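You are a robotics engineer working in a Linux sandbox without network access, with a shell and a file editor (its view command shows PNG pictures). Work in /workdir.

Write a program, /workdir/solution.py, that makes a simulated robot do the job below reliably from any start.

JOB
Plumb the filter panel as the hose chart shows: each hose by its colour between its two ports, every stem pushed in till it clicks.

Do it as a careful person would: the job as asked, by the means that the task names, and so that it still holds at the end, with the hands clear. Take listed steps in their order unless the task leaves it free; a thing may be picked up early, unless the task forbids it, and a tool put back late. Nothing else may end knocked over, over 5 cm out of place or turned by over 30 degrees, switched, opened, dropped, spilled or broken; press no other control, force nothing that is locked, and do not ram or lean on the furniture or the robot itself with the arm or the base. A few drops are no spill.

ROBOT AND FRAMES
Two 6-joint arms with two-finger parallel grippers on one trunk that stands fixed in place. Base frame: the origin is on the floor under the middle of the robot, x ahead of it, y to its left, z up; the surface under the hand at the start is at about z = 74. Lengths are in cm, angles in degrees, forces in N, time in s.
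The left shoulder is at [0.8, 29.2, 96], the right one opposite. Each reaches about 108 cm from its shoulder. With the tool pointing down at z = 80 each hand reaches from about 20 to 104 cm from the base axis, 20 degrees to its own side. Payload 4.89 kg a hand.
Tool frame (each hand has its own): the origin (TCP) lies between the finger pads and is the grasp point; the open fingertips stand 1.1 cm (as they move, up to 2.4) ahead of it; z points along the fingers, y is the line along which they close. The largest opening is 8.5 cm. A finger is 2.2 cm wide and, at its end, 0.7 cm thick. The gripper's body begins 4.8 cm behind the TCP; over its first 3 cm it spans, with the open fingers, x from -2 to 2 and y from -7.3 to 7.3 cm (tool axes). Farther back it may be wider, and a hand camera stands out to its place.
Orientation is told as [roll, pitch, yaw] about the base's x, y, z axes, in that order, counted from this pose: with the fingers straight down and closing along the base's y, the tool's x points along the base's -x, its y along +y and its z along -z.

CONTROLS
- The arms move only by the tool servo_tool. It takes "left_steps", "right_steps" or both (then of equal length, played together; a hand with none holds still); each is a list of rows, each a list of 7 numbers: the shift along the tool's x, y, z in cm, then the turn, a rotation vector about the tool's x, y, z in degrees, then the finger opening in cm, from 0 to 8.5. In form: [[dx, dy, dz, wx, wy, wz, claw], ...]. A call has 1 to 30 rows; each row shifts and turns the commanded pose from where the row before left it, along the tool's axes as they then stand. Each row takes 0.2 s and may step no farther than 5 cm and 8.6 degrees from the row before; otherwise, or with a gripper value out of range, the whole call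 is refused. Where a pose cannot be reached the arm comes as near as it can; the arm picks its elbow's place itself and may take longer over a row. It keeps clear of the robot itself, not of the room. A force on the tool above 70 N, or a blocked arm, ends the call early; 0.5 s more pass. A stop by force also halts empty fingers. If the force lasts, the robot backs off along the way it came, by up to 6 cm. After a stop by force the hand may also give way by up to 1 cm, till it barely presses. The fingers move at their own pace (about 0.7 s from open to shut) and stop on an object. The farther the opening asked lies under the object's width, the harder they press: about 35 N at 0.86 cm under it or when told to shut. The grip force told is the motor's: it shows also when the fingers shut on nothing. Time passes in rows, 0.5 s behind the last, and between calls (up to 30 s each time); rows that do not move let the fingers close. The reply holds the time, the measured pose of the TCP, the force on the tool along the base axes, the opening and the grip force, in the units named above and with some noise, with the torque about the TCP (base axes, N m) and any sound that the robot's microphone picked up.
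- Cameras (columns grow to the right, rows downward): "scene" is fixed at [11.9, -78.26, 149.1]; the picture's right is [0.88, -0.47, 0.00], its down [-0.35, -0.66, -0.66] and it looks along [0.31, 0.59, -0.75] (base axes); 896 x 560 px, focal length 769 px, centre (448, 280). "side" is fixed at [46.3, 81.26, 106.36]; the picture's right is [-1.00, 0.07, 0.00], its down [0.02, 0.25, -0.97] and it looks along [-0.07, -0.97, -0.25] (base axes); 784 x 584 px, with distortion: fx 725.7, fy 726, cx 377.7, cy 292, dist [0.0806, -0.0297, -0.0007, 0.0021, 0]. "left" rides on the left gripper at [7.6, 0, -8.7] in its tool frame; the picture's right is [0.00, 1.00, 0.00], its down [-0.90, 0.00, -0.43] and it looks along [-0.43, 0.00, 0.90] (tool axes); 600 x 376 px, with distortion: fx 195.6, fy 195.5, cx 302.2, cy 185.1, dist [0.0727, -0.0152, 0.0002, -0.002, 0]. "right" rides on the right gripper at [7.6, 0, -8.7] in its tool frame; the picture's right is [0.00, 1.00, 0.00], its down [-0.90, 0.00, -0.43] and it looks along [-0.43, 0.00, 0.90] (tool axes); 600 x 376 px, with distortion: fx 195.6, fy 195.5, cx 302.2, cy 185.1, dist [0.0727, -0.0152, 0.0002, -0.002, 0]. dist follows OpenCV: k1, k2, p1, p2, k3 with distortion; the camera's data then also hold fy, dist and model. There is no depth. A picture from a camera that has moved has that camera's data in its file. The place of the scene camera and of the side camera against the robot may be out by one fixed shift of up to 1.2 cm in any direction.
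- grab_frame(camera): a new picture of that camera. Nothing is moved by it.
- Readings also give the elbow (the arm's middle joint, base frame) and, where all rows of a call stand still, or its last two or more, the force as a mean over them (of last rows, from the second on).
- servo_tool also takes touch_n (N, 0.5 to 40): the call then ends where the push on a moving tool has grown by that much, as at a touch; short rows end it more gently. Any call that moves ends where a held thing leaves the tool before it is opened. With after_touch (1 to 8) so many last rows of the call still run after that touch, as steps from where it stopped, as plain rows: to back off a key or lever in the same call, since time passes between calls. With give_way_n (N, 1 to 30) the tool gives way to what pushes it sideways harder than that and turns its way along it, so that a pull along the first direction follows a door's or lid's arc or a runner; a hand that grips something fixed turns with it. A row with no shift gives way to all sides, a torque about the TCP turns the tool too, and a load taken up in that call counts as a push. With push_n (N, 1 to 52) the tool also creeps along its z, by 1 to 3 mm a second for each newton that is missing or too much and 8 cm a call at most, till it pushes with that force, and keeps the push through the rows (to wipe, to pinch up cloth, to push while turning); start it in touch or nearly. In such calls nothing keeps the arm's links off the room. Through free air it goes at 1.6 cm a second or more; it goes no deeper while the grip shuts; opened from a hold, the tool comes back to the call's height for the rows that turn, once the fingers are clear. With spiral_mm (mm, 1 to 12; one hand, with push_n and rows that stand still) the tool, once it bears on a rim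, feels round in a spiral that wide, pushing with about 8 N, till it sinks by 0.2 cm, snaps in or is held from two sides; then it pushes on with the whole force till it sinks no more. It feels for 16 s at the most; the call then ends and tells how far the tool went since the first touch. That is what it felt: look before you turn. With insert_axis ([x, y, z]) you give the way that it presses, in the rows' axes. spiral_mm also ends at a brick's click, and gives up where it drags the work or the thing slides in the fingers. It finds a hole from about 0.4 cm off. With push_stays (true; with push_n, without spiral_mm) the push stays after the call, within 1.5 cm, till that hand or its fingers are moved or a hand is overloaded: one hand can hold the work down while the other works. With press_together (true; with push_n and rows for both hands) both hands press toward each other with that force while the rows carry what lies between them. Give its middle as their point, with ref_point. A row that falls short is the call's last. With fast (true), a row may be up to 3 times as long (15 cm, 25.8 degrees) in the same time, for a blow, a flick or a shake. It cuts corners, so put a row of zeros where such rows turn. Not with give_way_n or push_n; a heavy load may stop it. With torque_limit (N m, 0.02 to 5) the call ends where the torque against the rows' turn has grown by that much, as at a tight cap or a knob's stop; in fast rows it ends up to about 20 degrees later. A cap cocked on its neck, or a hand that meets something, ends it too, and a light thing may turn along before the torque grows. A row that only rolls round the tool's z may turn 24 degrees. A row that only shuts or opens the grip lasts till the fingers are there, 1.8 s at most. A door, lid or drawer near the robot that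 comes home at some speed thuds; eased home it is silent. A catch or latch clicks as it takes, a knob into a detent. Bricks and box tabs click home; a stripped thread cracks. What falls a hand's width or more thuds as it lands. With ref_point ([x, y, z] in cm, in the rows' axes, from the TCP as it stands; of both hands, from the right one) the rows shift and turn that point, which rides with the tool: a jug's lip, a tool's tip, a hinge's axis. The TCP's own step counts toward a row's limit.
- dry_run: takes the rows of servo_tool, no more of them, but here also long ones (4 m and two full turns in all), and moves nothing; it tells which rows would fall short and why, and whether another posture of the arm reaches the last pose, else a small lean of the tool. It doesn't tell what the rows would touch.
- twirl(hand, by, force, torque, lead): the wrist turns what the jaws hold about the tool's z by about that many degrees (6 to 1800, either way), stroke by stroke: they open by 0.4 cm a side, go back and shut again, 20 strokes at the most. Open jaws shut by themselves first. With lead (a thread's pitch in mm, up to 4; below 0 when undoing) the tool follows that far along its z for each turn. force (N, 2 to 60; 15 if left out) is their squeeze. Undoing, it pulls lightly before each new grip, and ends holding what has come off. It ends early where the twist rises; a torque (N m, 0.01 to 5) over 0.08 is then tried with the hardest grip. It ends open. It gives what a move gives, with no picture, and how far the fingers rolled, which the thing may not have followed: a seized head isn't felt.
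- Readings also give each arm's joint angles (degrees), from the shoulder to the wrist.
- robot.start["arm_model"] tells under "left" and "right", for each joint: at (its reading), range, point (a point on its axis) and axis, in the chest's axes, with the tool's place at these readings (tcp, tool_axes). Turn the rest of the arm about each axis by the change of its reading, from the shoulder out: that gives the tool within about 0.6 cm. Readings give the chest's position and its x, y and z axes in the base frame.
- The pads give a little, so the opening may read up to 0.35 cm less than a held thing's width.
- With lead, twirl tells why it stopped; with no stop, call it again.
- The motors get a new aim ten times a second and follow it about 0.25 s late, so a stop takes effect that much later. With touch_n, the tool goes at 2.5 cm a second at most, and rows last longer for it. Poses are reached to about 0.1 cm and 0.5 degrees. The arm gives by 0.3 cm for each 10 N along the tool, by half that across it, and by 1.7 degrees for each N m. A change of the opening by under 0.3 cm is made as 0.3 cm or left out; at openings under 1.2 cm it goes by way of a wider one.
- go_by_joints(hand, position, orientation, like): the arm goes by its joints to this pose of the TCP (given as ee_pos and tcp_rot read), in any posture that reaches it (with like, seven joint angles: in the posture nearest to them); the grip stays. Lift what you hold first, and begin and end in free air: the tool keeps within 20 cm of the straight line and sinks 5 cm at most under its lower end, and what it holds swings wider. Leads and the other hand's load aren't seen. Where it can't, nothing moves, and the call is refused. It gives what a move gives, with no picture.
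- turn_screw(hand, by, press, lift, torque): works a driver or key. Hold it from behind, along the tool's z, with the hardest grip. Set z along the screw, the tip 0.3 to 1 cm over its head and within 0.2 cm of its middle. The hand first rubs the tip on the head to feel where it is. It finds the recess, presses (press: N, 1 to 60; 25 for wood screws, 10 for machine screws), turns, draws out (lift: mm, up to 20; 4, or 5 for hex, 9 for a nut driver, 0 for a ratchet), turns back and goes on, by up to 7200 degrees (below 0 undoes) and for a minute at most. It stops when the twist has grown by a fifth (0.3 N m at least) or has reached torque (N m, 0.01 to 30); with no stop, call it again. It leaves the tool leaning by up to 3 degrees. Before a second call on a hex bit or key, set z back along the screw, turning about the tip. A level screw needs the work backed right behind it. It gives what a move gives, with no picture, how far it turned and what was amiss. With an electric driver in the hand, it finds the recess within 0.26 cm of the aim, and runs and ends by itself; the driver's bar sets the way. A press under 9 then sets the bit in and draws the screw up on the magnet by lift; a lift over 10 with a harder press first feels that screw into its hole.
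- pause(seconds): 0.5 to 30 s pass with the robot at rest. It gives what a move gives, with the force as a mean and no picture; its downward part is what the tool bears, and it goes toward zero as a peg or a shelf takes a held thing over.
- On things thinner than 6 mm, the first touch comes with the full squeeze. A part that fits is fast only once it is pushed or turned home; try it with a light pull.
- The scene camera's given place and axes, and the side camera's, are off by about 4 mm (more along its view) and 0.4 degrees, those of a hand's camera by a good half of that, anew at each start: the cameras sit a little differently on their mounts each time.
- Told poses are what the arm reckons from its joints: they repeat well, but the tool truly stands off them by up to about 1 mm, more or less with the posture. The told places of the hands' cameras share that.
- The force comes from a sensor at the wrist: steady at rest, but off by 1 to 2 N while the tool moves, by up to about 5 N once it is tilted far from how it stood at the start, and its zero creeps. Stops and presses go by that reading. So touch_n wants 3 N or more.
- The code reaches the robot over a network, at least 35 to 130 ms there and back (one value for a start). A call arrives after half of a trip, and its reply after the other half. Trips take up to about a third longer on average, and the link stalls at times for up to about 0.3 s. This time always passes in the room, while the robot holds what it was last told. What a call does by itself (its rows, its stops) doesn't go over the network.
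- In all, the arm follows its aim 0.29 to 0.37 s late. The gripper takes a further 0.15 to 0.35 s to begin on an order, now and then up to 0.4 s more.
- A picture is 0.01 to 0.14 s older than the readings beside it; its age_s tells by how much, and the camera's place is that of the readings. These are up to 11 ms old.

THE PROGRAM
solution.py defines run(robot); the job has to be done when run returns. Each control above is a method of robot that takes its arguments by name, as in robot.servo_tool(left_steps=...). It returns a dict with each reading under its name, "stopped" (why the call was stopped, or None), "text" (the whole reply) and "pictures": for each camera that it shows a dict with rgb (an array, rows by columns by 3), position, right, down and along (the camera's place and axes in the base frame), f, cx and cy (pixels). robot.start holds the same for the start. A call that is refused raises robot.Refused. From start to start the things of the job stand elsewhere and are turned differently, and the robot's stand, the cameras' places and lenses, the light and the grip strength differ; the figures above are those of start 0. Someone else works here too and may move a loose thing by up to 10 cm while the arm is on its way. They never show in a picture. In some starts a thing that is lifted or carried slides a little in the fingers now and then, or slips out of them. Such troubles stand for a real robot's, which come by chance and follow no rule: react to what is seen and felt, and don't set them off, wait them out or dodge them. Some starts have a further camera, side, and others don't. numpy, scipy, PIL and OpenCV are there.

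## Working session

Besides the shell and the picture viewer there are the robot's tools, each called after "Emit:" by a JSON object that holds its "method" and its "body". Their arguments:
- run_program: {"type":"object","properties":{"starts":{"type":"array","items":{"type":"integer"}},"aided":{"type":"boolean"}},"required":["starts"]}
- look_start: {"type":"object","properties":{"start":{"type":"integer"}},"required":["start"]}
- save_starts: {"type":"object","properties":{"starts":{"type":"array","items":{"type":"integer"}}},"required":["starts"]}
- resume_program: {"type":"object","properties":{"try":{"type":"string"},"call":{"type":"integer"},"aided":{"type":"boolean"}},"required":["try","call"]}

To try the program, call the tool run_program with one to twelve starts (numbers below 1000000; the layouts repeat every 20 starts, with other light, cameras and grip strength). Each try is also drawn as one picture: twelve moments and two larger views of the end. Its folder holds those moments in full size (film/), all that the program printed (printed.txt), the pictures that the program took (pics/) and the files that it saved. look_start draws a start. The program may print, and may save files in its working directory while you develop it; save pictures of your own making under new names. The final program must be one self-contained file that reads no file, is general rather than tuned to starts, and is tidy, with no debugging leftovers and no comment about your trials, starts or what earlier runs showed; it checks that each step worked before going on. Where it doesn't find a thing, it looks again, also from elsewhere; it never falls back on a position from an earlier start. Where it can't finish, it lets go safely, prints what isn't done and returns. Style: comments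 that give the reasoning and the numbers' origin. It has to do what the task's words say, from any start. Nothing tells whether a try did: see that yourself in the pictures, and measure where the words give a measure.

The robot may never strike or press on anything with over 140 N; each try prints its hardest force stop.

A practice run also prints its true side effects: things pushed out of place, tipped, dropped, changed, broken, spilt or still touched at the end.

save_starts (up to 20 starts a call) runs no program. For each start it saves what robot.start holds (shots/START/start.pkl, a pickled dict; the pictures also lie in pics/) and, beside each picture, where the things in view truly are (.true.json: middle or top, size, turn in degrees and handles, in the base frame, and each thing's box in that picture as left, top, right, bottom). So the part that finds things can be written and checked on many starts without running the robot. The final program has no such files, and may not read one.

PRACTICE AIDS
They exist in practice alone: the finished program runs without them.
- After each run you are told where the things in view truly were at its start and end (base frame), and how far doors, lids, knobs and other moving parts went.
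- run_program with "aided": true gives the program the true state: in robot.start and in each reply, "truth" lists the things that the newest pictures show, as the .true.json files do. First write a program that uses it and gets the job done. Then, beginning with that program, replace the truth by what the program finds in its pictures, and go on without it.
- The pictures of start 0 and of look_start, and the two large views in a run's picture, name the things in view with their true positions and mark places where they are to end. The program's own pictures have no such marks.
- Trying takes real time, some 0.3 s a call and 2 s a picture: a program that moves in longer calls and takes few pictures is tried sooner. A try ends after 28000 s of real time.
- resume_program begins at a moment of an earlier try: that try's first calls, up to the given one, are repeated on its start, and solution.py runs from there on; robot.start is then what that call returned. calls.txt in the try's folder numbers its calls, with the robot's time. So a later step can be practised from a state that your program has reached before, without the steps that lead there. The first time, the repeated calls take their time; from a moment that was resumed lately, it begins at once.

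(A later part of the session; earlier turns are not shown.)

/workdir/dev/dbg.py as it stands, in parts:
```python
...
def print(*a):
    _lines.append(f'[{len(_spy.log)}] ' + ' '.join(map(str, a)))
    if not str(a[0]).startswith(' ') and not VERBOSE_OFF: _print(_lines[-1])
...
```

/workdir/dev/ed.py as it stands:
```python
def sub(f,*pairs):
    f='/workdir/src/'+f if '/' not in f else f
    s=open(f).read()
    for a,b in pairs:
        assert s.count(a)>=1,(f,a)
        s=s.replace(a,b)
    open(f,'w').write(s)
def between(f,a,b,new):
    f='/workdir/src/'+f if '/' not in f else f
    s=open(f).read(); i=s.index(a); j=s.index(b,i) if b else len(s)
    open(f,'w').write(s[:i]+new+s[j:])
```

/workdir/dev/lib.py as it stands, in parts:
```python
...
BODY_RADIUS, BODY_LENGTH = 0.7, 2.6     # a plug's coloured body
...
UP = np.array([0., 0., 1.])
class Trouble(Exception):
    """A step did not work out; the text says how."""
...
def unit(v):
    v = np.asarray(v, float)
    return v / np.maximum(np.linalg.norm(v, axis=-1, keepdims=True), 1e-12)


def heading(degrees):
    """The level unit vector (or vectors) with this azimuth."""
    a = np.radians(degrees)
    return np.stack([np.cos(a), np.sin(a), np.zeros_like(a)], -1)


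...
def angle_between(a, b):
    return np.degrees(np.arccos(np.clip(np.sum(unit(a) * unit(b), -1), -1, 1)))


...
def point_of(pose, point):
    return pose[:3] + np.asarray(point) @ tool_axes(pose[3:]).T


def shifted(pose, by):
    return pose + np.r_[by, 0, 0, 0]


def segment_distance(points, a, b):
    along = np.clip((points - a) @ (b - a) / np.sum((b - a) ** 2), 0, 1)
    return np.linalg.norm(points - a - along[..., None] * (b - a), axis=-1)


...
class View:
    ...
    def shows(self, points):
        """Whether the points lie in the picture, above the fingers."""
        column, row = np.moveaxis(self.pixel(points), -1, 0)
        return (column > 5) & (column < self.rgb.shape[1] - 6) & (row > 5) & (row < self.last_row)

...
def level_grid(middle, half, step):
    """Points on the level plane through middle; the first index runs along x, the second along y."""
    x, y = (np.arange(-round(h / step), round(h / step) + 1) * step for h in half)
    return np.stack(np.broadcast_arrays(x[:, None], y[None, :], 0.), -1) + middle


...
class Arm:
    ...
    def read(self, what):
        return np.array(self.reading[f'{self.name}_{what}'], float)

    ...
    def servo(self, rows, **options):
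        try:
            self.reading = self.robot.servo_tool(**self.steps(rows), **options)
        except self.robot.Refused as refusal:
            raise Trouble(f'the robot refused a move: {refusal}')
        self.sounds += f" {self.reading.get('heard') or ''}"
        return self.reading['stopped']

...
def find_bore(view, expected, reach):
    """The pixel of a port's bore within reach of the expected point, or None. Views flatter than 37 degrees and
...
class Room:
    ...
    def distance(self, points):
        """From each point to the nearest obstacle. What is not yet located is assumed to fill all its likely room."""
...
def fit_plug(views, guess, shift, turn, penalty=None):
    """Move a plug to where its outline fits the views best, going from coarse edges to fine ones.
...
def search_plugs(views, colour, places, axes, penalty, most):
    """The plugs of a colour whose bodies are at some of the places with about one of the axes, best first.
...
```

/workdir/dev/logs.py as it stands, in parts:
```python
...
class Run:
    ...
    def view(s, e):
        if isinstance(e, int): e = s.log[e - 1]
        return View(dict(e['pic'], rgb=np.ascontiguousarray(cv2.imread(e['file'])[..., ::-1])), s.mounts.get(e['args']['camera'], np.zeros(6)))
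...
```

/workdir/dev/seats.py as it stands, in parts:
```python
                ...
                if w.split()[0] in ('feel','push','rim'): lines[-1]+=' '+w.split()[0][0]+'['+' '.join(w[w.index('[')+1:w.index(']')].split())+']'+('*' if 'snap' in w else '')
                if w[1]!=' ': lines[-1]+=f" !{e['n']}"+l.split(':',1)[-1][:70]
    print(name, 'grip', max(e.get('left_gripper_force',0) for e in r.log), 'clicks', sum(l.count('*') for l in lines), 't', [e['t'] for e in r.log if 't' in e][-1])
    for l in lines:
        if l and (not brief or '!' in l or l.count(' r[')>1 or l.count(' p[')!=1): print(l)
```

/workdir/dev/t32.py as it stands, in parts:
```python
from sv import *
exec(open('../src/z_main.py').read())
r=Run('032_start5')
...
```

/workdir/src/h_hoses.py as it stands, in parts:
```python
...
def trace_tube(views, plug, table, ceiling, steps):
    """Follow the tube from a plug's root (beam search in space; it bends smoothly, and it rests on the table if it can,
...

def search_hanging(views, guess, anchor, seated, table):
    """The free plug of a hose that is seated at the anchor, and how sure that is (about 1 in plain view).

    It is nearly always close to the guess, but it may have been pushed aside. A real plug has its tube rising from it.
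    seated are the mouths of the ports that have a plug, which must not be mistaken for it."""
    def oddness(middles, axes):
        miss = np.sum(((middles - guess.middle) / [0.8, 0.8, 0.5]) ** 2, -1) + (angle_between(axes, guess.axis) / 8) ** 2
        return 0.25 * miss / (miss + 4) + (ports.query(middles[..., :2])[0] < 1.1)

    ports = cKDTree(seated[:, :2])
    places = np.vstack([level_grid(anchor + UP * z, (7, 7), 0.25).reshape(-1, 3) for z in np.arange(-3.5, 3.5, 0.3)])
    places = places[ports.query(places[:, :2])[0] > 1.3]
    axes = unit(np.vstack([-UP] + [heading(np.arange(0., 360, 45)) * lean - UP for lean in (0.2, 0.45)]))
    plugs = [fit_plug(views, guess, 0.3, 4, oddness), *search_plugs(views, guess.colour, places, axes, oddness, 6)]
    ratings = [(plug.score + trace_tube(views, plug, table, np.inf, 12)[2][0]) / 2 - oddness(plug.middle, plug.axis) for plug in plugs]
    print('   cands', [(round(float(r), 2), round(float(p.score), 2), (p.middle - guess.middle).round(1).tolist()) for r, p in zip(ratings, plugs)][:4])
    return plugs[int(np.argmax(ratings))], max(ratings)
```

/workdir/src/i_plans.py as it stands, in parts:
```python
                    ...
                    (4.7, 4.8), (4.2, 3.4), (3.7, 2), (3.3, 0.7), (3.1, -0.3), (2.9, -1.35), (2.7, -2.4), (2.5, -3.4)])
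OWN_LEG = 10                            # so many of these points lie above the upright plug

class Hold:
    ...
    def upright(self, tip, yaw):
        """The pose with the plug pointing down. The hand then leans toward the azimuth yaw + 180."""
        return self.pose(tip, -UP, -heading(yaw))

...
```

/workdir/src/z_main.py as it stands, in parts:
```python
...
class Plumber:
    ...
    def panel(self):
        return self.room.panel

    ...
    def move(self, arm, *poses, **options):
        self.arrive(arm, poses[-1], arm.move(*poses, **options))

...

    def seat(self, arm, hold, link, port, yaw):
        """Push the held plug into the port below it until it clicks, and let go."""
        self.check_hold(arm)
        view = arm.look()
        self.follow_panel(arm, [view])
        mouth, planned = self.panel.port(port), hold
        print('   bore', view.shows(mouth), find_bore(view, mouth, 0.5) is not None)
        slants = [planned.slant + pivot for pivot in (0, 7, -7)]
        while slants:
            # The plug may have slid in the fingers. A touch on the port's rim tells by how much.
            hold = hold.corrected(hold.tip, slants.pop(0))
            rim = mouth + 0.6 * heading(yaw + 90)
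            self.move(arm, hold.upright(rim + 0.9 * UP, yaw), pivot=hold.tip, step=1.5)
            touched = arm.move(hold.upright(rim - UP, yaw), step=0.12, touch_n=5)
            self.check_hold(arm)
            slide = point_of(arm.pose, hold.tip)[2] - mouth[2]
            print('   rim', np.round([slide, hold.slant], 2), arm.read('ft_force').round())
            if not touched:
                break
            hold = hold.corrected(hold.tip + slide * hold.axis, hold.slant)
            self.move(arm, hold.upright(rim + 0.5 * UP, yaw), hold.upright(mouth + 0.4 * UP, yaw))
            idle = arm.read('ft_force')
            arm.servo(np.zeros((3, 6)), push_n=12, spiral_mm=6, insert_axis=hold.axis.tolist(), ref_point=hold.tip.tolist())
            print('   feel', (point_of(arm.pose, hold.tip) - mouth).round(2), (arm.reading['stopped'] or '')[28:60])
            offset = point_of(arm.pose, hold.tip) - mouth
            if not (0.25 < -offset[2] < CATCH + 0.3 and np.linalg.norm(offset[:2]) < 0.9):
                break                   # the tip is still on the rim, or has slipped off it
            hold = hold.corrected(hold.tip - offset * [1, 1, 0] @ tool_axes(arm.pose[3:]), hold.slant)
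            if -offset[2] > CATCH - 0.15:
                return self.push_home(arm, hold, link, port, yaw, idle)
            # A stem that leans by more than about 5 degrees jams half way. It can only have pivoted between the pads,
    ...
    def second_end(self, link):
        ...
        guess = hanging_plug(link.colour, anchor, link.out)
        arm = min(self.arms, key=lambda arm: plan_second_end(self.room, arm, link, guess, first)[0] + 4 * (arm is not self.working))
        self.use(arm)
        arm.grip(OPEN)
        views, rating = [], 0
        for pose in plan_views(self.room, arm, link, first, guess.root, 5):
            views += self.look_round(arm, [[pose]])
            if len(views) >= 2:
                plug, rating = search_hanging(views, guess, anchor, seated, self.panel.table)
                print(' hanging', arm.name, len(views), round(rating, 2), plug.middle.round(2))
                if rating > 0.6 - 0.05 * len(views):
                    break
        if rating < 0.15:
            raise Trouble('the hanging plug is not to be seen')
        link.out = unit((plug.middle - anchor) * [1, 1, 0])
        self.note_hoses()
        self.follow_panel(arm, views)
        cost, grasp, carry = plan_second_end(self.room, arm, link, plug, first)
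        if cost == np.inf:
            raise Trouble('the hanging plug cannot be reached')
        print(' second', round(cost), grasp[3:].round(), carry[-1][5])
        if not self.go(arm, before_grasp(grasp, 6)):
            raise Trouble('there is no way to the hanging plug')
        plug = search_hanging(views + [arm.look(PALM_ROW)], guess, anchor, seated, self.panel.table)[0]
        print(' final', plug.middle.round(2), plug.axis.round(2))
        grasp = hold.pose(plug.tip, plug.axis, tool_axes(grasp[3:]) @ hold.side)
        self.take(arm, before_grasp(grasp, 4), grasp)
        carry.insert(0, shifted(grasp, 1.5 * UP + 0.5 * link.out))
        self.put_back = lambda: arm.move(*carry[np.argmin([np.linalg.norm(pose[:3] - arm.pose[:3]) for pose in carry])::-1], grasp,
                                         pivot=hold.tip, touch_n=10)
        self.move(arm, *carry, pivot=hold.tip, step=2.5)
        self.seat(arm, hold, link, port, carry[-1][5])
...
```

View /tmp/a.png

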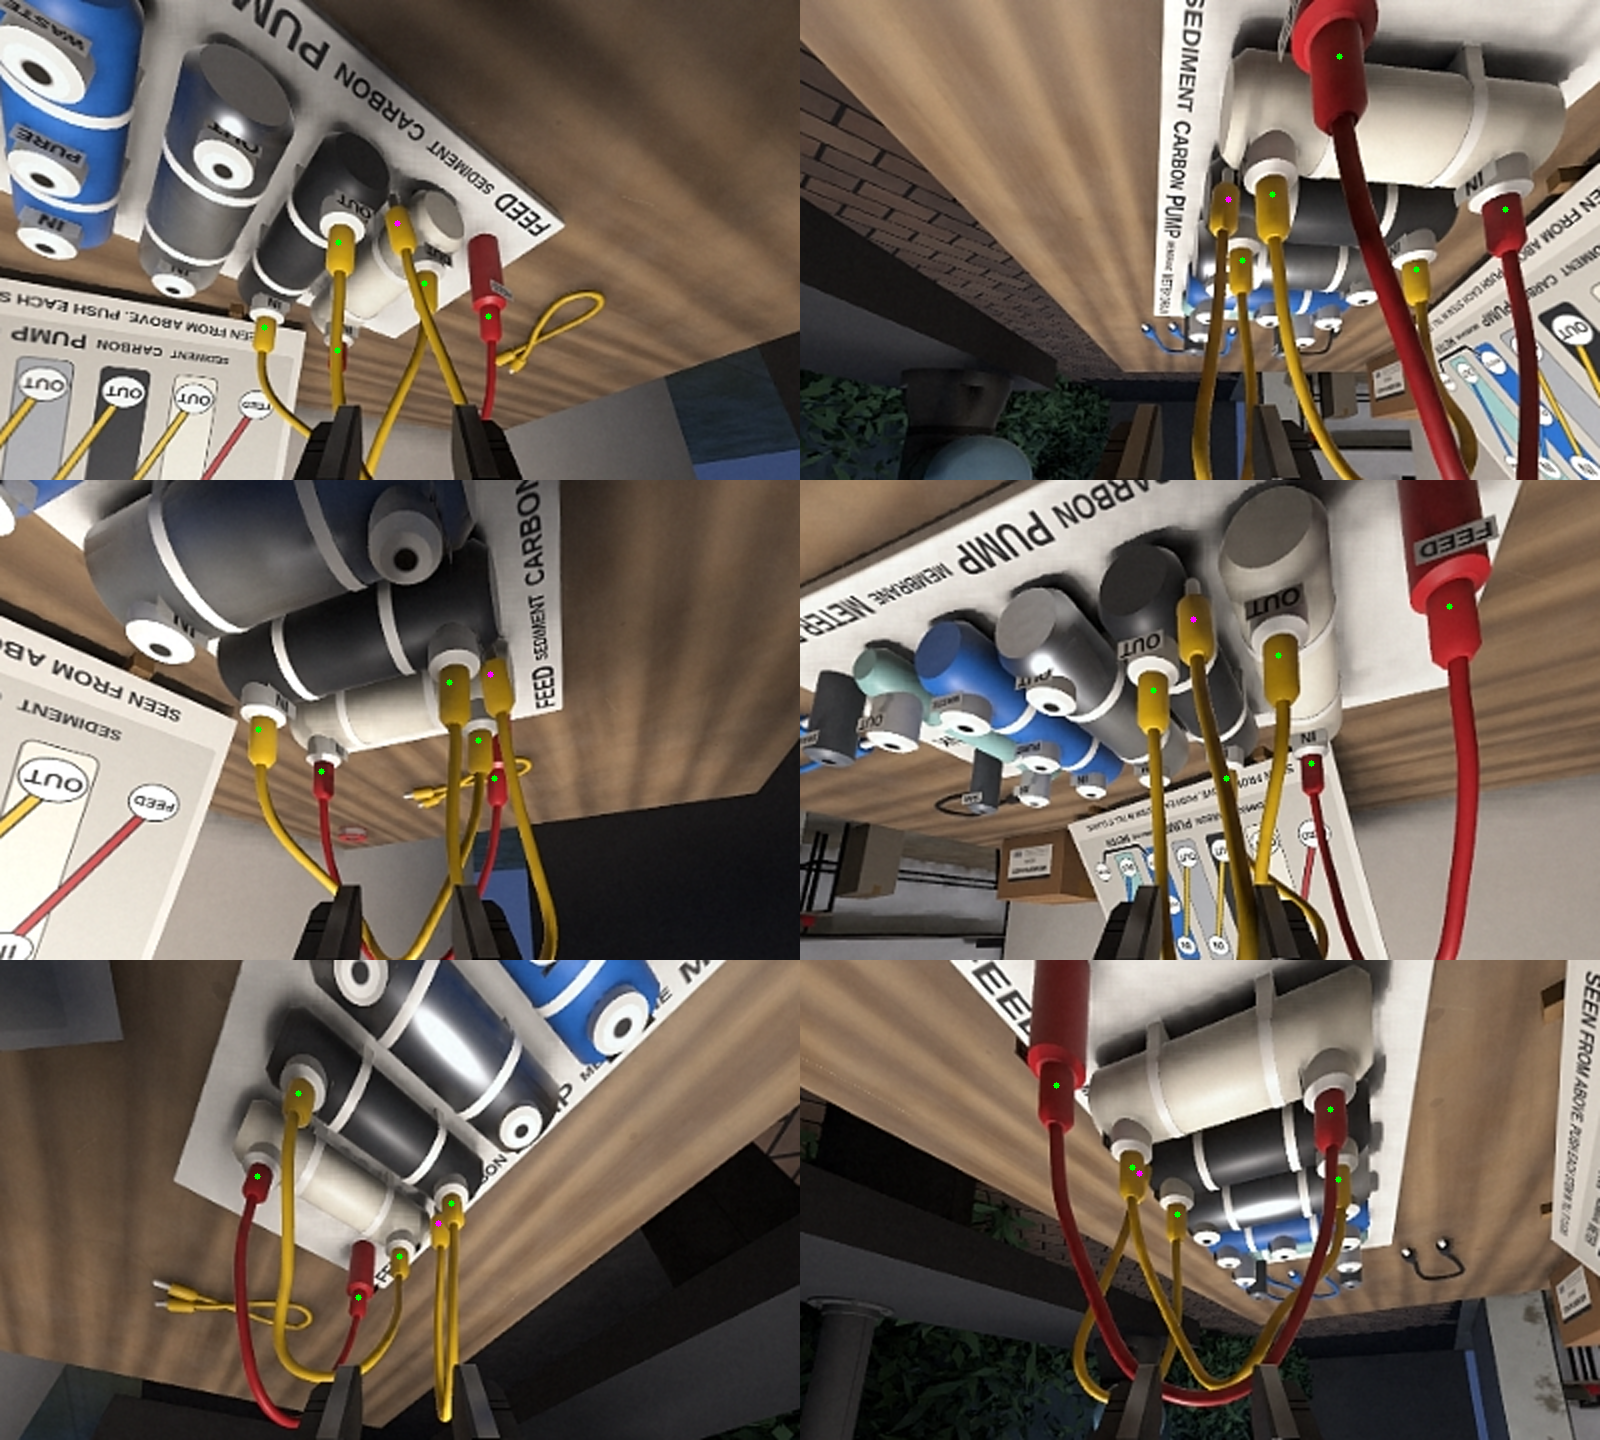

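```bash
cd /workdir && cp src/z_main.py v/z_main_034.py && python3 - <<'E'
import sys; sys.path.insert(0,'dev')
from ed import *
between('src/h_hoses.py','def search_hanging(','return plugs[int(np.argmax(ratings))], max(ratings)','@@@') if False else None
s=open('src/h_hoses.py').read()
s=s[:s.index('def search_hanging(')]+'''def search_hanging(views, guess, anchor, seated, room):
    """The free plug of a hose that is seated at the anchor, and how sure that is (about 1 in plain view).

    It is nearly always close to the guess, but it may have been pushed aside. A real plug has its tube rising from it.
    seated are the mouths of the ports that have a plug, which must not be mistaken for it."""
    def oddness(middles, axes):
        miss = np.sum(((middles - guess.middle) / [0.8, 0.8, 0.5]) ** 2, -1) + (angle_between(axes, guess.axis) / 8) ** 2
        return 0.25 * miss / (miss + 4) + (ports.query(middles[..., :2])[0] < 1.1)

    def rating(plug):
        # Where the sight lines of two seated plugs cross, there seems to be a third one.
        own_views = sum(segment_distance(seated + BODY_LENGTH / 2 * UP, view.centre, 2 * plug.body - view.centre).min() > 0.9 for view in views)
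        unreal = own_views < 2 or replace(room, standing={}).distance(np.array([plug.tip, plug.body])).min() < -0.3
        return (plug.score + trace_tube(views, plug, room.panel.table, np.inf, 12)[2][0]) / 2 - oddness(plug.middle, plug.axis) - 0.35 * unreal

    ports = cKDTree(seated[:, :2])
    places = np.vstack([level_grid(anchor + UP * z, (7, 7), 0.25).reshape(-1, 3) for z in np.arange(-3.5, 3.5, 0.3)])
    places = places[ports.query(places[:, :2])[0] > 1.3]
    axes = unit(np.vstack([-UP] + [heading(np.arange(0., 360, 45)) * lean - UP for lean in (0.2, 0.45)]))
    plugs = [fit_plug(views, guess, 0.3, 4, oddness), *search_plugs(views, guess.colour, places, axes, oddness, 6)]
    ratings = [rating(plug) for plug in plugs]
    print('   cands', [(round(float(r), 2), round(float(p.score), 2), (p.middle - guess.middle).round(1).tolist()) for r, p in zip(ratings, plugs)][:4])
    return plugs[int(np.argmax(ratings))], max(ratings)
'''
open('src/h_hoses.py','w').write(s)
sub('src/z_main.py',
("search_hanging(views, guess, anchor, seated, self.panel.table)","search_hanging(views, guess, anchor, seated, self.room)"),
("guess, anchor, seated, self.panel.table)[0]","guess, anchor, seated, self.room)[0]"),
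("""                if rating > 0.6 - 0.05 * len(views):
""","""                if rating > 0.55 - 0.05 * len(views) and (len(views) > 2 or np.linalg.norm(plug.middle - guess.middle) < 1.5):
"""),
("""        print('   bore', view.shows(mouth), find_bore(view, mouth, 0.5) is not None)
""","""        if find_bore(view, mouth, 0.5) is None and link.failures < 2:       # after two reviews it is merely hard to see
            raise Trouble(f'{port} is not where it was')
"""),
("""hold.upright(rim + 0.9 * UP, yaw), pivot=hold.tip, step=1.5)
            touched = arm.move(hold.upright(rim - UP, yaw), step=0.12, touch_n=5)
""","""hold.upright(rim + 0.9 * UP, yaw), pivot=hold.tip, step=0.5, touch_n=10)
            touched = arm.move(hold.upright(rim - UP, yaw), step=0.12, touch_n=5)
"""),
("""            self.move(arm, hold.upright(rim + 0.5 * UP, yaw), hold.upright(mouth + 0.4 * UP, yaw))
            idle = arm.read('ft_force')
            arm.servo(np.zeros((3, 6)), push_n=12, spiral_mm=6,""","""            if not self.tap_for_bore(arm, hold, mouth, yaw):
                break
            arm.servo(np.zeros((3, 6)), push_n=12, spiral_mm=3,"""),
("""            touched = arm.move(hold.upright(rim - UP""","""            idle = arm.read('ft_force')
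            touched = arm.move(hold.upright(rim - UP"""),
("""    def seat(self, arm""","""    def tap_for_bore(self, arm, hold, mouth, yaw):
        \"\"\"Tap on the port's top until the stem's tip sinks into the bore's chamfer. Sliding it about instead would
        pivot the plug in the fingers.\"\"\"
        for along, across in TAPS:
            spot = mouth + along * heading(yaw) + across * heading(yaw + 90)
            arm.move(shifted(arm.pose, 0.35 * UP), hold.upright(spot + 0.35 * UP, yaw), hold.upright(spot - 0.6 * UP, yaw),
                     step=0.12, touch_n=5)
            print('    tap', round(along, 2), round(across, 2), round(point_of(arm.pose, hold.tip)[2] - mouth[2], 2))
            if point_of(arm.pose, hold.tip)[2] < mouth[2] - 0.1:
                return True
        return False

    def seat(self, arm"""),
)
sub('src/i_plans.py',("OWN_LEG = 10 ","""# Where to feel for a bore: along and across the hand's heading, likeliest first. Its chamfer takes a tip from 0.13 cm
# off. The aim is less sure along the heading, which is the camera's line of sight.
TAPS = sorted([(0.19 * (i + j % 2 / 2), 0.165 * j) for i in range(-3, 4) for j in range(-2, 3)],
              key=lambda tap: np.hypot(tap[0] / 1.8, tap[1]))[:23]
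OWN_LEG = 10 """))
s=open('src/i_plans.py').read()
a=s.index('# Where to feel'); b=s.index('OWN_LEG = 10'); c=s.index('\n',b)+1
s=s[:a]+s[b:c]+s[a:b]+s[c:]
open('src/i_plans.py','w').write(s)
sub('dev/seats.py',("                if w[1]!=' ':","                if w.split()[0]=='tap': lines[-1]+=' t'+w.split()[3]\n                if w[1]!=' ':"),("or l.count(' p[')!=1)","or l.count(' p[')!=1 or l.count(' t')>2)"))
E
sed -n 8,20p src/i_plans.py; ./build.sh src/z_main.py dev/dbg.py
```

```text
# A hose with one plug upright, measured in pictures: (outward, upward) from that plug's shoulder to the other's tip.
HANGING = np.array([(0, 1.3), (0, 2.6), (0.1, 4), (0.2, 5.4), (0.4, 6.8), (0.6, 8.2), (0.9, 9.6), (1.2, 11), (1.6, 12.3),
                    (2.3, 13.5), (3.4, 14.2), (4.7, 14), (5.7, 13.1), (6.2, 11.8), (6.3, 10.4), (6, 9), (5.6, 7.6), (5.2, 6.2),
                    (4.7, 4.8), (4.2, 3.4), (3.7, 2), (3.3, 0.7), (3.1, -0.3), (2.9, -1.35), (2.7, -2.4), (2.5, -3.4)])
OWN_LEG = 10                            # so many of these points lie above the upright plug
# Where to feel for a bore: along and across the hand's heading, likeliest first. Its chamfer takes a tip from 0.13 cm
# off. The aim is less sure along the heading, which is the camera's line of sight.
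TAPS = sorted([(0.19 * (i + j % 2 / 2), 0.165 * j) for i in range(-3, 4) for j in range(-2, 3)],
              key=lambda tap: np.hypot(tap[0] / 1.8, tap[1]))[:23]


class Hold:
    """How a plug sits in the fingers: its tip, its axis and the side that the hand is on, in the tool frame.
1684 solution.py
```

Emit:
{"method": "run_program", "body": {"starts": [4,7,10,12,16,18,13,14], "aided": true}}

```text
start 4: the program ran to its end; ended at 999 s after 630 calls; force stops 0; side effects: none; picture: runs/036_start4/film.png
truly, at the start (base frame, cm): red hose middle [40.9, 27.9, 74.4]; red hose plug middle [45.4, 19.9, 74.7], turned 47.0 degrees; red hose plug middle [48.0, 22.3, 74.7], turned -146.0 degrees; yellow hose middle [65.9, 20.2, 75.1]; yellow hose plug middle [60.8, 12.0, 76.2], turned -178.0 degrees; yellow hose plug middle [56.2, 18.8, 74.7], turned 105.0 degrees; yellow hose middle [68.6, 32.5, 74.4]; yellow hose plug middle [62.6, 25.8, 74.7], turned 147.0 degrees; yellow hose plug middle [65.0, 24.2, 74.7], turned -38.0 degrees; yellow hose middle [81.9, 28.5, 74.5]; yellow hose plug middle [80.6, 18.6, 74.8], turned -107.0 degrees; yellow hose plug middle [73.0, 24.0, 74.8], turned -138.0 degrees; blue hose middle [52.0, -42.4, 74.4]; blue hose plug middle [45.3, -36.3, 74.7], turned 34.0 degrees; blue hose plug middle [48.7, -33.7, 74.7], turned 35.0 degrees; blue hose middle [58.6, -42.4, 74.6]
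truly, at the end (base frame, cm): red hose middle [59.9, 9.7, 90.0]; red hose plug middle [64.9, 6.6, 81.7], turned 112.0 degrees; red hose plug middle [54.8, 14.1, 81.7], turned 166.0 degrees; yellow hose middle [59.2, -1.2, 89.4]; yellow hose plug middle [53.0, 2.3, 81.7], turned 44.0 degrees; yellow hose plug middle [63.1, -5.3, 81.7], turned 165.0 degrees; yellow hose middle [57.4, -6.6, 89.8]; yellow hose plug middle [62.2, -11.2, 81.7], turned -150.0 degrees; yellow hose plug middle [52.1, -3.7, 81.7], turned 112.0 degrees; yellow hose middle [59.0, 5.3, 89.8]; yellow hose plug middle [53.9, 8.2, 81.7], turned -64.0 degrees; yellow hose plug middle [64.0, 0.6, 81.7], turned 27.0 degrees; blue hose middle [55.6, -19.0, 90.3]; blue hose plug middle [60.4, -23.1, 81.7], turned 80.0 degrees; blue hose plug middle [50.3, -15.5, 81.7], turned 69.0 degrees; blue hose middle [59.2, -13.0, 89.8]
real 1096

start 7: the program ran to its end; ended at 1091 s after 741 calls; force stops 0; side effects: none; picture: runs/036_start7/film.png
truly, at the start (base frame, cm): red hose middle [48.7, 50.1, 74.4]; red hose plug middle [51.0, 41.3, 74.7], turned 38.0 degrees; red hose plug middle [54.6, 43.1, 74.7], turned 175.0 degrees; yellow hose middle [55.8, 38.3, 74.4]; yellow hose plug middle [51.1, 30.3, 74.7], turned 7.0 degrees; yellow hose plug middle [55.0, 30.7, 74.7], turned -175.0 degrees; yellow hose middle [67.5, 50.0, 74.4]; yellow hose plug middle [65.7, 41.1, 74.7], turned 7.0 degrees; yellow hose plug middle [69.7, 41.2, 74.7], turned 176.0 degrees; yellow hose middle [77.4, 49.8, 74.4]; yellow hose plug middle [78.3, 40.7, 74.7], turned 24.0 degrees; yellow hose plug middle [82.1, 42.0, 74.7], turned -167.0 degrees; blue hose middle [54.7, -20.4, 74.4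]; blue hose plug middle [52.5, -11.5, 74.7], turned 20.0 degrees; blue hose plug middle [56.5, -11.4, 74.7], turned 152.0 degrees; blue hose middle [62.2, -25.1, 74.4]
truly, at the end (base frame, cm): red hose middle [69.6, 26.4, 90.3]; red hose plug middle [63.9, 29.3, 81.7], turned -105.0 degrees; red hose plug middle [75.0, 23.3, 81.7], turned -127.0 degrees; yellow hose middle [65.8, 22.3, 88.4]; yellow hose plug middle [64.3, 25.8, 79.7], turned -141.0 degrees; yellow hose plug middle [63.8, 23.3, 81.7], turned -138.0 degrees; yellow hose middle [69.5, 9.2, 89.7]; yellow hose plug middle [75.0, 5.3, 81.7], turned -139.0 degrees; yellow hose plug middle [63.8, 11.3, 81.7], turned 116.0 degrees; yellow hose middle [69.7, 14.6, 90.1]; yellow hose plug middle [75.0, 11.3, 81.7], turned 25.0 degrees; yellow hose plug middle [63.9, 17.3, 81.7], turned -42.0 degrees; blue hose middle [72.2, 2.6, 90.4]; blue hose plug middle [75.0, -0.7, 81.7], turned 118.0 degrees; blue hose plug middle [69.4, 5.2, 81.7], turned 104.0 degrees; blue hose middle [69.6, -3.3, 90.3]
real 1053

start 10: the program ran to its end; ended at 1065 s after 678 calls; force stops 0; side effects: none; picture: runs/036_start10/film.png
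truly, at the start (base frame, cm): red hose middle [49.6, 29.4, 74.7]; red hose plug middle [45.7, 21.0, 74.7], turned -39.0 degrees; red hose plug middle [42.0, 24.1, 74.8], turned -64.0 degrees; yellow hose middle [54.9, 26.6, 74.4]; yellow hose plug middle [55.4, 17.7, 74.7], turned -169.0 degrees; yellow hose plug middle [57.3, 18.0, 74.7], turned 8.0 degrees; yellow hose middle [61.3, 27.6, 74.4]; yellow hose plug middle [61.6, 18.4, 74.7], turned 21.0 degrees; yellow hose plug middle [65.3, 19.5, 74.7], turned 18.0 degrees; yellow hose middle [73.9, 27.1, 74.4]; yellow hose plug middle [69.7, 19.0, 74.7], turned -9.0 degrees; yellow hose plug middle [73.6, 18.0, 74.7], turned 160.0 degrees; blue hose middle [49.6, -46.4, 74.4]; blue hose plug middle [47.8, -37.5, 74.7], turned 9.0 degrees; blue hose plug middle [51.8, -37.5, 74.7], turned 168.0 degrees; blue hose middle [56.5, -49.5, 74.5]
truly, at the end (base frame, cm): red hose middle [57.0, 4.5, 90.3]; red hose plug middle [63.0, 3.2, 81.7], turned 95.0 degrees; red hose plug middle [50.9, 6.6, 81.7], turned 102.0 degrees; yellow hose middle [60.6, -11.8, 89.8]; yellow hose plug middle [66.8, -14.4, 81.7], turned -129.0 degrees; yellow hose plug middle [54.7, -11.0, 81.7], turned 129.0 degrees; yellow hose middle [60.1, -6.1, 89.3]; yellow hose plug middle [65.6, -8.6, 81.7], turned -38.0 degrees; yellow hose plug middle [53.4, -5.1, 81.7], turned -118.0 degrees; yellow hose middle [58.1, -0.1, 89.8]; yellow hose plug middle [64.3, -2.7, 81.7], turned -130.0 degrees; yellow hose plug middle [52.2, 0.8, 81.7], turned 129.0 degrees; blue hose middle [64.7, -17.7, 90.4]; blue hose plug middle [68.1, -20.3, 81.7], turned 131.0 degrees; blue hose plug middle [61.4, -15.7, 81.7], turned 119.0 degrees; blue hose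 middle [63.5, -23.2, 90.2]
real 1124

start 12: the program ran to its end; ended at 1049 s after 687 calls; force stops 0; side effects: none; picture: runs/036_start12/film.png
truly, at the start (base frame, cm): red hose middle [32.2, 35.2, 74.4]; red hose plug middle [29.0, 26.6, 74.7], turned -2.0 degrees; red hose plug middle [32.9, 26.1, 74.7], turned 167.0 degrees; yellow hose middle [39.5, 31.9, 74.4]; yellow hose plug middle [37.2, 23.0, 74.7], turned 4.0 degrees; yellow hose plug middle [41.2, 22.9, 74.7], turned 172.0 degrees; yellow hose middle [53.2, 32.7, 74.4]; yellow hose plug middle [46.6, 26.1, 74.7], turned -29.0 degrees; yellow hose plug middle [50.5, 24.0, 74.7], turned -11.0 degrees; yellow hose middle [59.8, 33.9, 74.7]; yellow hose plug middle [53.8, 27.2, 74.7], turned -54.0 degrees; yellow hose plug middle [56.2, 25.6, 74.7], turned -36.0 degrees; blue hose middle [26.5, -41.5, 74.4]; blue hose plug middle [27.6, -32.4, 74.7], turned 0.0 degrees; blue hose plug middle [31.4, -33.8, 74.7], turned 132.0 degrees; blue hose middle [43.7, -45.1, 74.4]
truly, at the end (base frame, cm): red hose middle [47.4, 10.7, 90.3]; red hose plug middle [42.1, 14.0, 81.7], turned -113.0 degrees; red hose plug middle [52.4, 6.7, 81.7], turned -111.0 degrees; yellow hose middle [46.7, 5.2, 89.7]; yellow hose plug middle [51.6, 0.8, 81.7], turned -145.0 degrees; yellow hose plug middle [41.3, 8.1, 81.7], turned 126.0 degrees; yellow hose middle [46.2, -1.3, 90.2]; yellow hose plug middle [40.6, 2.1, 81.7], turned 165.0 degrees; yellow hose plug middle [50.9, -5.2, 81.7], turned -172.0 degrees; yellow hose middle [45.2, -6.5, 89.7]; yellow hose plug middle [50.1, -11.1, 81.7], turned -143.0 degrees; yellow hose plug middle [39.8, -3.8, 81.7], turned 111.0 degrees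; blue hose middle [26.5, -41.5, 74.4]; blue hose plug middle [27.6, -32.4, 74.7], turned 0.0 degrees; blue hose plug middle [31.4, -33.8, 74.7], turned 132.0 degrees; blue hose middle [47.5, -13.0, 89.9]
real 1012

start 16: the program ran to its end; ended at 1234 s after 869 calls; force stops 0; side effects: none; picture: runs/036_start16/film.png
truly, at the start (base frame, cm): red hose middle [42.4, 37.5, 74.4]; red hose plug middle [38.0, 29.5, 74.7], turned -10.0 degrees; red hose plug middle [41.9, 28.3, 74.7], turned 159.0 degrees; yellow hose middle [49.4, 40.6, 74.4]; yellow hose plug middle [46.4, 32.0, 74.7], turned -1.0 degrees; yellow hose plug middle [50.4, 31.5, 74.7], turned 168.0 degrees; yellow hose middle [59.2, 38.8, 74.4]; yellow hose plug middle [56.2, 30.2, 74.7], turned -1.0 degrees; yellow hose plug middle [60.1, 29.7, 74.7], turned 168.0 degrees; yellow hose middle [75.0, 37.5, 74.4]; yellow hose plug middle [69.9, 29.9, 74.7], turned -15.0 degrees; yellow hose plug middle [73.7, 28.5, 74.7], turned 153.0 degrees; blue hose middle [44.9, -41.6, 74.4]; blue hose plug middle [44.6, -32.5, 74.7], turned 8.0 degrees; blue hose plug middle [48.6, -33.3, 74.7], turned 140.0 degrees; blue hose middle [56.5, -39.2, 74.6]
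truly, at the end (base frame, cm): red hose middle [56.8, 14.7, 90.2]; red hose plug middle [51.8, 18.3, 81.7], turned -71.0 degrees; red hose plug middle [61.8, 10.6, 81.7], turned -83.0 degrees; yellow hose middle [56.0, 9.5, 89.7]; yellow hose plug middle [60.8, 4.7, 81.7], turned -147.0 degrees; yellow hose plug middle [50.8, 12.4, 81.7], turned 111.0 degrees; yellow hose middle [56.0, 3.2, 89.4]; yellow hose plug middle [59.8, -1.2, 81.7], turned -7.0 degrees; yellow hose plug middle [49.8, 6.5, 81.7], turned -143.0 degrees; yellow hose middle [54.1, -2.3, 89.8]; yellow hose plug middle [58.8, -7.1, 81.7], turned -149.0 degrees; yellow hose plug middle [48.8, 0.6, 81.7], turned 98.0 degrees; blue hose middle [56.1, -9.0, 89.8]; blue hose plug middle [53.3, -6.3, 81.7], turned -49.0 degrees; blue hose plug middle [57.8, -13.0, 81.7], turned 46.0 degrees; blue hose middle [52.1, -14.6, 90.3]
real 1205

start 18: the program ran to its end; ended at 916 s after 580 calls; force stops 0; side effects: none; picture: runs/036_start18/film.png
truly, at the start (base frame, cm): red hose middle [40.0, 38.7, 74.4]; red hose plug middle [33.2, 32.7, 74.7], turned -16.0 degrees; red hose plug middle [36.6, 30.2, 74.7], turned 143.0 degrees; yellow hose middle [45.2, 37.3, 74.9]; yellow hose plug middle [43.5, 28.5, 74.7], turned -69.0 degrees; yellow hose plug middle [46.0, 28.4, 74.7], turned -80.0 degrees; yellow hose middle [51.3, 36.8, 74.4]; yellow hose plug middle [51.3, 27.6, 74.7], turned 20.0 degrees; yellow hose plug middle [55.2, 28.5, 74.7], turned -173.0 degrees; yellow hose middle [59.7, 39.3, 74.4]; yellow hose plug middle [62.5, 30.7, 74.7], turned 37.0 degrees; yellow hose plug middle [66.0, 32.7, 74.7], turned -155.0 degrees; blue hose middle [37.5, -39.4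, 74.5]; blue hose plug middle [39.8, -30.7, 75.2], turned 39.0 degrees; blue hose plug middle [43.0, -32.1, 74.7], turned 154.0 degrees; blue hose middle [37.6, -29.4, 74.4]
truly, at the end (base frame, cm): red hose middle [57.2, 16.1, 90.3]; red hose plug middle [51.8, 19.3, 81.7], turned -128.0 degrees; red hose plug middle [62.2, 12.2, 81.7], turned -124.0 degrees; yellow hose middle [56.5, 10.7, 89.8]; yellow hose plug middle [61.6, 6.2, 81.7], turned -145.0 degrees; yellow hose plug middle [51.1, 13.3, 81.7], turned 111.0 degrees; yellow hose middle [55.3, -1.3, 89.8]; yellow hose plug middle [60.3, -5.7, 81.7], turned -147.0 degrees; yellow hose plug middle [49.9, 1.4, 81.7], turned 112.0 degrees; yellow hose middle [56.8, 4.4, 89.4]; yellow hose plug middle [60.9, 0.3, 81.7], turned -15.0 degrees; yellow hose plug middle [50.5, 7.4, 81.7], turned -135.0 degrees; blue hose middle [54.1, -13.6, 90.3]; blue hose plug middle [59.0, -17.6, 81.7], turned 92.0 degrees; blue hose plug middle [48.6, -10.5, 81.7], turned 70.0 degrees; blue hose middle [57.7, -7.6, 89.9]
real 993

start 13: the program ran to its end; ended at 820 s after 520 calls; force stops 0; side effects: none; picture: runs/036_start13/film.png
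truly, at the start (base frame, cm): red hose middle [62.4, 38.2, 74.4]; red hose plug middle [59.1, 29.7, 74.7], turned -2.0 degrees; red hose plug middle [63.1, 29.1, 74.7], turned 167.0 degrees; yellow hose middle [73.3, 38.9, 74.4]; yellow hose plug middle [68.9, 30.9, 74.7], turned -10.0 degrees; yellow hose plug middle [72.8, 29.8, 74.7], turned 159.0 degrees; yellow hose middle [79.7, 36.6, 74.4]; yellow hose plug middle [77.8, 27.8, 74.7], turned 177.0 degrees; yellow hose plug middle [81.8, 27.6, 74.7], turned 174.0 degrees; yellow hose middle [86.7, 40.1, 74.4]; yellow hose plug middle [86.6, 30.9, 74.7], turned 17.0 degrees; yellow hose plug middle [90.5, 31.9, 74.7], turned -172.0 degrees; blue hose middle [59.9, -36.9, 74.4]; blue hose plug middle [57.0, -28.3, 74.7], turned 26.0 degrees; blue hose plug middle [60.9, -27.9, 74.7], turned 157.0 degrees; blue hose middle [75.6, -37.6, 74.4]
truly, at the end (base frame, cm): red hose middle [81.7, 14.6, 90.0]; red hose plug middle [86.1, 10.2, 81.7], turned -17.0 degrees; red hose plug middle [76.6, 18.5, 81.7], turned -72.0 degrees; yellow hose middle [81.0, 8.9, 89.3]; yellow hose plug middle [84.8, 4.4, 81.7], turned -50.0 degrees; yellow hose plug middle [75.3, 12.6, 81.7], turned -143.0 degrees; yellow hose middle [77.7, -2.3, 89.7]; yellow hose plug middle [82.2, -7.4, 81.7], turned -150.0 degrees; yellow hose plug middle [72.6, 0.9, 81.7], turned 99.0 degrees; yellow hose middle [79.5, 3.1, 89.0]; yellow hose plug middle [83.5, -1.5, 81.7], turned -82.0 degrees; yellow hose plug middle [74.0, 6.8, 81.7], turned -157.0 degrees; blue hose middle [75.1, -14.6, 90.3]; blue hose plug middle [79.6, -19.1, 81.7], turned 76.0 degrees; blue hose plug middle [70.0, -10.8, 81.7], turned 68.0 degrees; blue hose middle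 [78.8, -9.4, 90.4]
real 906

start 14: the program ran to its end; ended at 842 s after 552 calls; force stops 0; side effects: none; picture: runs/036_start14/film.png
truly, at the start (base frame, cm): red hose middle [31.3, 29.5, 74.4]; red hose plug middle [31.6, 20.4, 74.7], turned 21.0 degrees; red hose plug middle [35.5, 21.3, 74.7], turned -170.0 degrees; yellow hose middle [48.2, 28.7, 74.4]; yellow hose plug middle [43.9, 20.7, 74.7], turned -9.0 degrees; yellow hose plug middle [47.8, 19.6, 74.7], turned 161.0 degrees; yellow hose middle [54.3, 25.2, 74.4]; yellow hose plug middle [52.3, 16.3, 74.7], turned 6.0 degrees; yellow hose plug middle [56.3, 16.3, 74.7], turned 176.0 degrees; yellow hose middle [70.3, 28.7, 74.4]; yellow hose plug middle [65.0, 21.3, 74.7], turned -17.0 degrees; yellow hose plug middle [68.7, 19.7, 74.7], turned 152.0 degrees; blue hose middle [37.2, -44.8, 74.4]; blue hose plug middle [37.6, -35.7, 74.7], turned 4.0 degrees; blue hose plug middle [41.5, -36.7, 74.7], turned 136.0 degrees; blue hose middle [48.2, -46.5, 74.4]
truly, at the end (base frame, cm): red hose middle [57.7, 5.3, 89.9]; red hose plug middle [62.4, 1.2, 81.7], turned 5.0 degrees; red hose plug middle [52.1, 8.5, 81.7], turned -75.0 degrees; yellow hose middle [55.3, -12.1, 89.7]; yellow hose plug middle [60.3, -16.6, 81.7], turned -141.0 degrees; yellow hose plug middle [49.9, -9.4, 81.7], turned 119.0 degrees; yellow hose middle [56.7, -0.2, 89.7]; yellow hose plug middle [61.7, -4.7, 81.7], turned -146.0 degrees; yellow hose plug middle [51.4, 2.5, 81.7], turned 113.0 degrees; yellow hose middle [56.7, -6.5, 89.3]; yellow hose plug middle [61.0, -10.7, 81.7], turned -43.0 degrees; yellow hose plug middle [50.7, -3.4, 81.7], turned -138.0 degrees; blue hose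 middle [57.6, -18.6, 89.8]; blue hose plug middle [54.8, -16.0, 81.7], turned -51.0 degrees; blue hose plug middle [59.6, -22.6, 81.7], turned 49.0 degrees; blue hose middle [53.9, -24.6, 90.3]
real 925
```

```bash
cd /workdir/dev && cp ../solution.py ../v/sol_036.py && python3 seats.py 036_start{4,7,10,12,16,18,13,14} | cut -c1-230; cat ../runs/036_start*/lines.txt | grep -E '^\[[0-9]+\] [A-Za-z]' | cut -d']' -f2 | cut -d: -f2 | sort | uniq -c
```

```text
036_start4 grip 35.4 clicks 14 t 999.2
 120 l A (-0.2 +0.2 -0.0 94°) (-0.1 +0.2 -0.0 4°) r[-0.09 33.] t-0.02 t0.02 t-0.43 f[0.09 0.16 -1.06] p[0.04 0.01 -1.62]*
 153 r B (-0.2 +0.2 +0.0 10°) (-0.1 +0.1 +0.0 1°) r[-0.16 33.] t-0.36 f[-0.03 0.04 -1.08] p[0.01 0.04 -1.6]* !189 the fingers met something on their way
 231 l A (+0.1 -0.5 -0.1 89°)
 359 r B (-0.2 +0.0 +0.0 10°) (-0.2 +0.1 -0.0 4°) r[-0.18 33.] t-0.02 t-0.03 t-0.42 f[0.11 0.06 -0.97] p[-0.03 -0.02 -1.62]*
 398 r A (-)
 525 r B (+0.1 -0.6 +0.0 11°) (+0.2 -0.6 -0.0 2°) r[0.17 33.] t0.01 t-0.0 t-0.01 t-0.0 t0.01 t-0.0 t0.01 t-0.08 t0.01 t-0.0 t-0.0 t-0.01 t0.01 t-0.21 f[-0.39 0.2 -1.11] p[0.09 -0.04 -1.61]*
036_start7 grip 45.5 clicks 13 t 1091.1
 119 l A (-0.1 -0.1 -0.0 90°) (+0.0 -0.1 -0.0 1°) r[-0.02 33.] t-0.16 f[0.02 -0.04 -1.12] p[0.01 0. -1.62]* !151 the hanging plug cannot be reached !183 the hanging plug cannot be reached !207 the hanging plug cannot be reached !2
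 412 r A (-0.1 +0.1 -0.0 90°) (-0.0 +0.1 +0.0 1°) r[-0.07 33.] t-0.09 t0.01 t-0.17 f[0.07 0.15 -1.12] p[-0.02 0.02 -1.63]*
 509 r B (-) (-) r[-0.12 33.] t-0.01 t0.01 t-0.44 f[0.23 -0.08 -1.05] p[0.01 0. -1.61]*
 548 r A (-)
 611 r B (-) (-) r[-0.36 33.] t-0.26 f[0.2 0.01 -1.09] p[0.01 0.03 -1.63]* !632 the hanging plug cannot be reached !660 the hanging plug cannot be reached !691 the hanging plug cannot be reached !722 the hanging plug cannot be rea
036_start10 grip 38.3 clicks 14 t 1064.7
  53 l A (+0.2 +0.6 -0.0 94°)
 286 l A (-0.1 -0.3 -0.0 90°) (+0.0 -0.2 -0.0 0°) r[-0.08 33.] t0.0 t-0.42 f[-0.15 -0.21 -1.09] p[0.04 0.02 -1.6]* !302 the left arm has no way back
 331 r B (+0.0 -0.2 -0.0 10°) (+0.1 -0.2 +0.0 1°) r[-0.01 33.] t-0.39 f[0.07 0.06 -1.12] p[0.14 0.02 -1.61] (+0.1 -0.1 +0.0 2°) p[0.06 0.06 -1.61] !353 the plug does not click into PUMP OUT
 488 r A (-)
 585 r A (-)
 618 r A (-) (-) r[0.01 33.] t-0.04 t-0.01 t-0.46 f[0.05 0.08 -1.16] p[0.06 0.03 -1.87]*
036_start12 grip 35.5 clicks 12 t 1048.8
 284 r B (-0.2 +0.2 -0.0 9°) (-0.1 +0.1 +0.0 2°) r[-0.17 33.] t-0.0 t0.0 t-0.24 f[0.17 -0.01 -1.06] p[0.02 0.06 -1.64]*
 351 r B (-) (-) r[-0.18 33.] t-0.43 f[0.14 0.03 -1.07] p[-0. 0. -1.81]* !379 no hose can be got hold of !411 no hose can be got hold of !443 no hose can be got hold of !475 no hose can be got hold of
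 514 r A (-) (-) !520 DRAIN is not where it was
 608 r B (-) (-) r[-0.01 33.] t-0.44 f[0.01 0.01 -1.1] p[0.06 0.01 -1.63]* !636 no hose can be got hold of !668 no hose can be got hold of !687 blue hose METER OUT - TANK
036_start16 grip 39.7 clicks 12 t 1233.6
 213 l B (-0.1 +0.2 -0.0 11°) (-0.2 +0.2 +0.0 2°) r[-0.25 33.] t-0.01 t-0.01 t-0.15 f[-0.17 0.22 -1.07] p[-0.01 0.01 -1.59]*
 388 r A (-)
 421 r A (-)
 454 r A (-) (-) r[-0.03 33.] t-0.07 t-0.09 t0.01 t-0.01 t-0.35 f[-0.07 -0.07 -1.14] p[-0. -0.02 -1.59]*
 522 r A (-)
 554 r A (-)
 586 r A (-) !586 the fingers are 0.0 cm apart instead of 0.6
 664 r A (-) !664 the fingers are 0.0 cm apart instead of 0.6 !710 no hose can be got hold of
 779 r A (-) !779 the fingers are 0.0 cm apart instead of 0.6
 849 r A (-) !849 the fingers are 0.0 cm apart instead of 0.6 !869 black hose WASTE - DRAIN
036_start18 grip 39.5 clicks 14 t 915.8
  53 l A (+0.2 +0.3 +0.0 88°)
 248 l B (-0.2 +0.1 +0.1 10°) (-0.1 +0.2 +0.0 2°) r[-0.17 33.] t-0.01 t-0.01 t-0.42 f[0.03 0.27 -0.96] p[-0.02 -0.05 -1.66]*
 356 r A (+0.1 +1.2 +0.0 91°)
036_start13 grip 42.4 clicks 14 t 820.3
 387 r A (-0.0 +0.0 -0.0 90°) (+0.0 +0.0 +0.1 2°) r[-0.08 33.] t-0.02 t0.0 t-0.0 t-0.44 f[0.17 -0.01 -1.08] p[-0.05 0.03 -1.63]*
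036_start14 grip 44.3 clicks 14 t 841.7
  53 l A (-0.0 +1.1 -0.0 90°)
 114 l B (-0.1 -0.1 -0.1 11°) (-0.0 -0.1 -0.1 1°) r[-0.15 33.] t-0.02 t-0.0 t0.02 t0.01 t-0.14 f[-0.15 0.05 -1.03] p[0.02 -0.01 -1.6]*
      1  DRAIN is not where it was
      1  black hose WASTE - DRAIN
      1  blue hose METER OUT - TANK
      7  no hose can be got hold of
      4  the fingers are 0.0 cm apart instead of 0.6
      1  the fingers met something on their way
      8  the hanging plug cannot be reached
      1  the left arm has no way back
      1  the plug does not click into PUMP OUT
      1  yellow hose SEDIMENT OUT - CARBON IN
```

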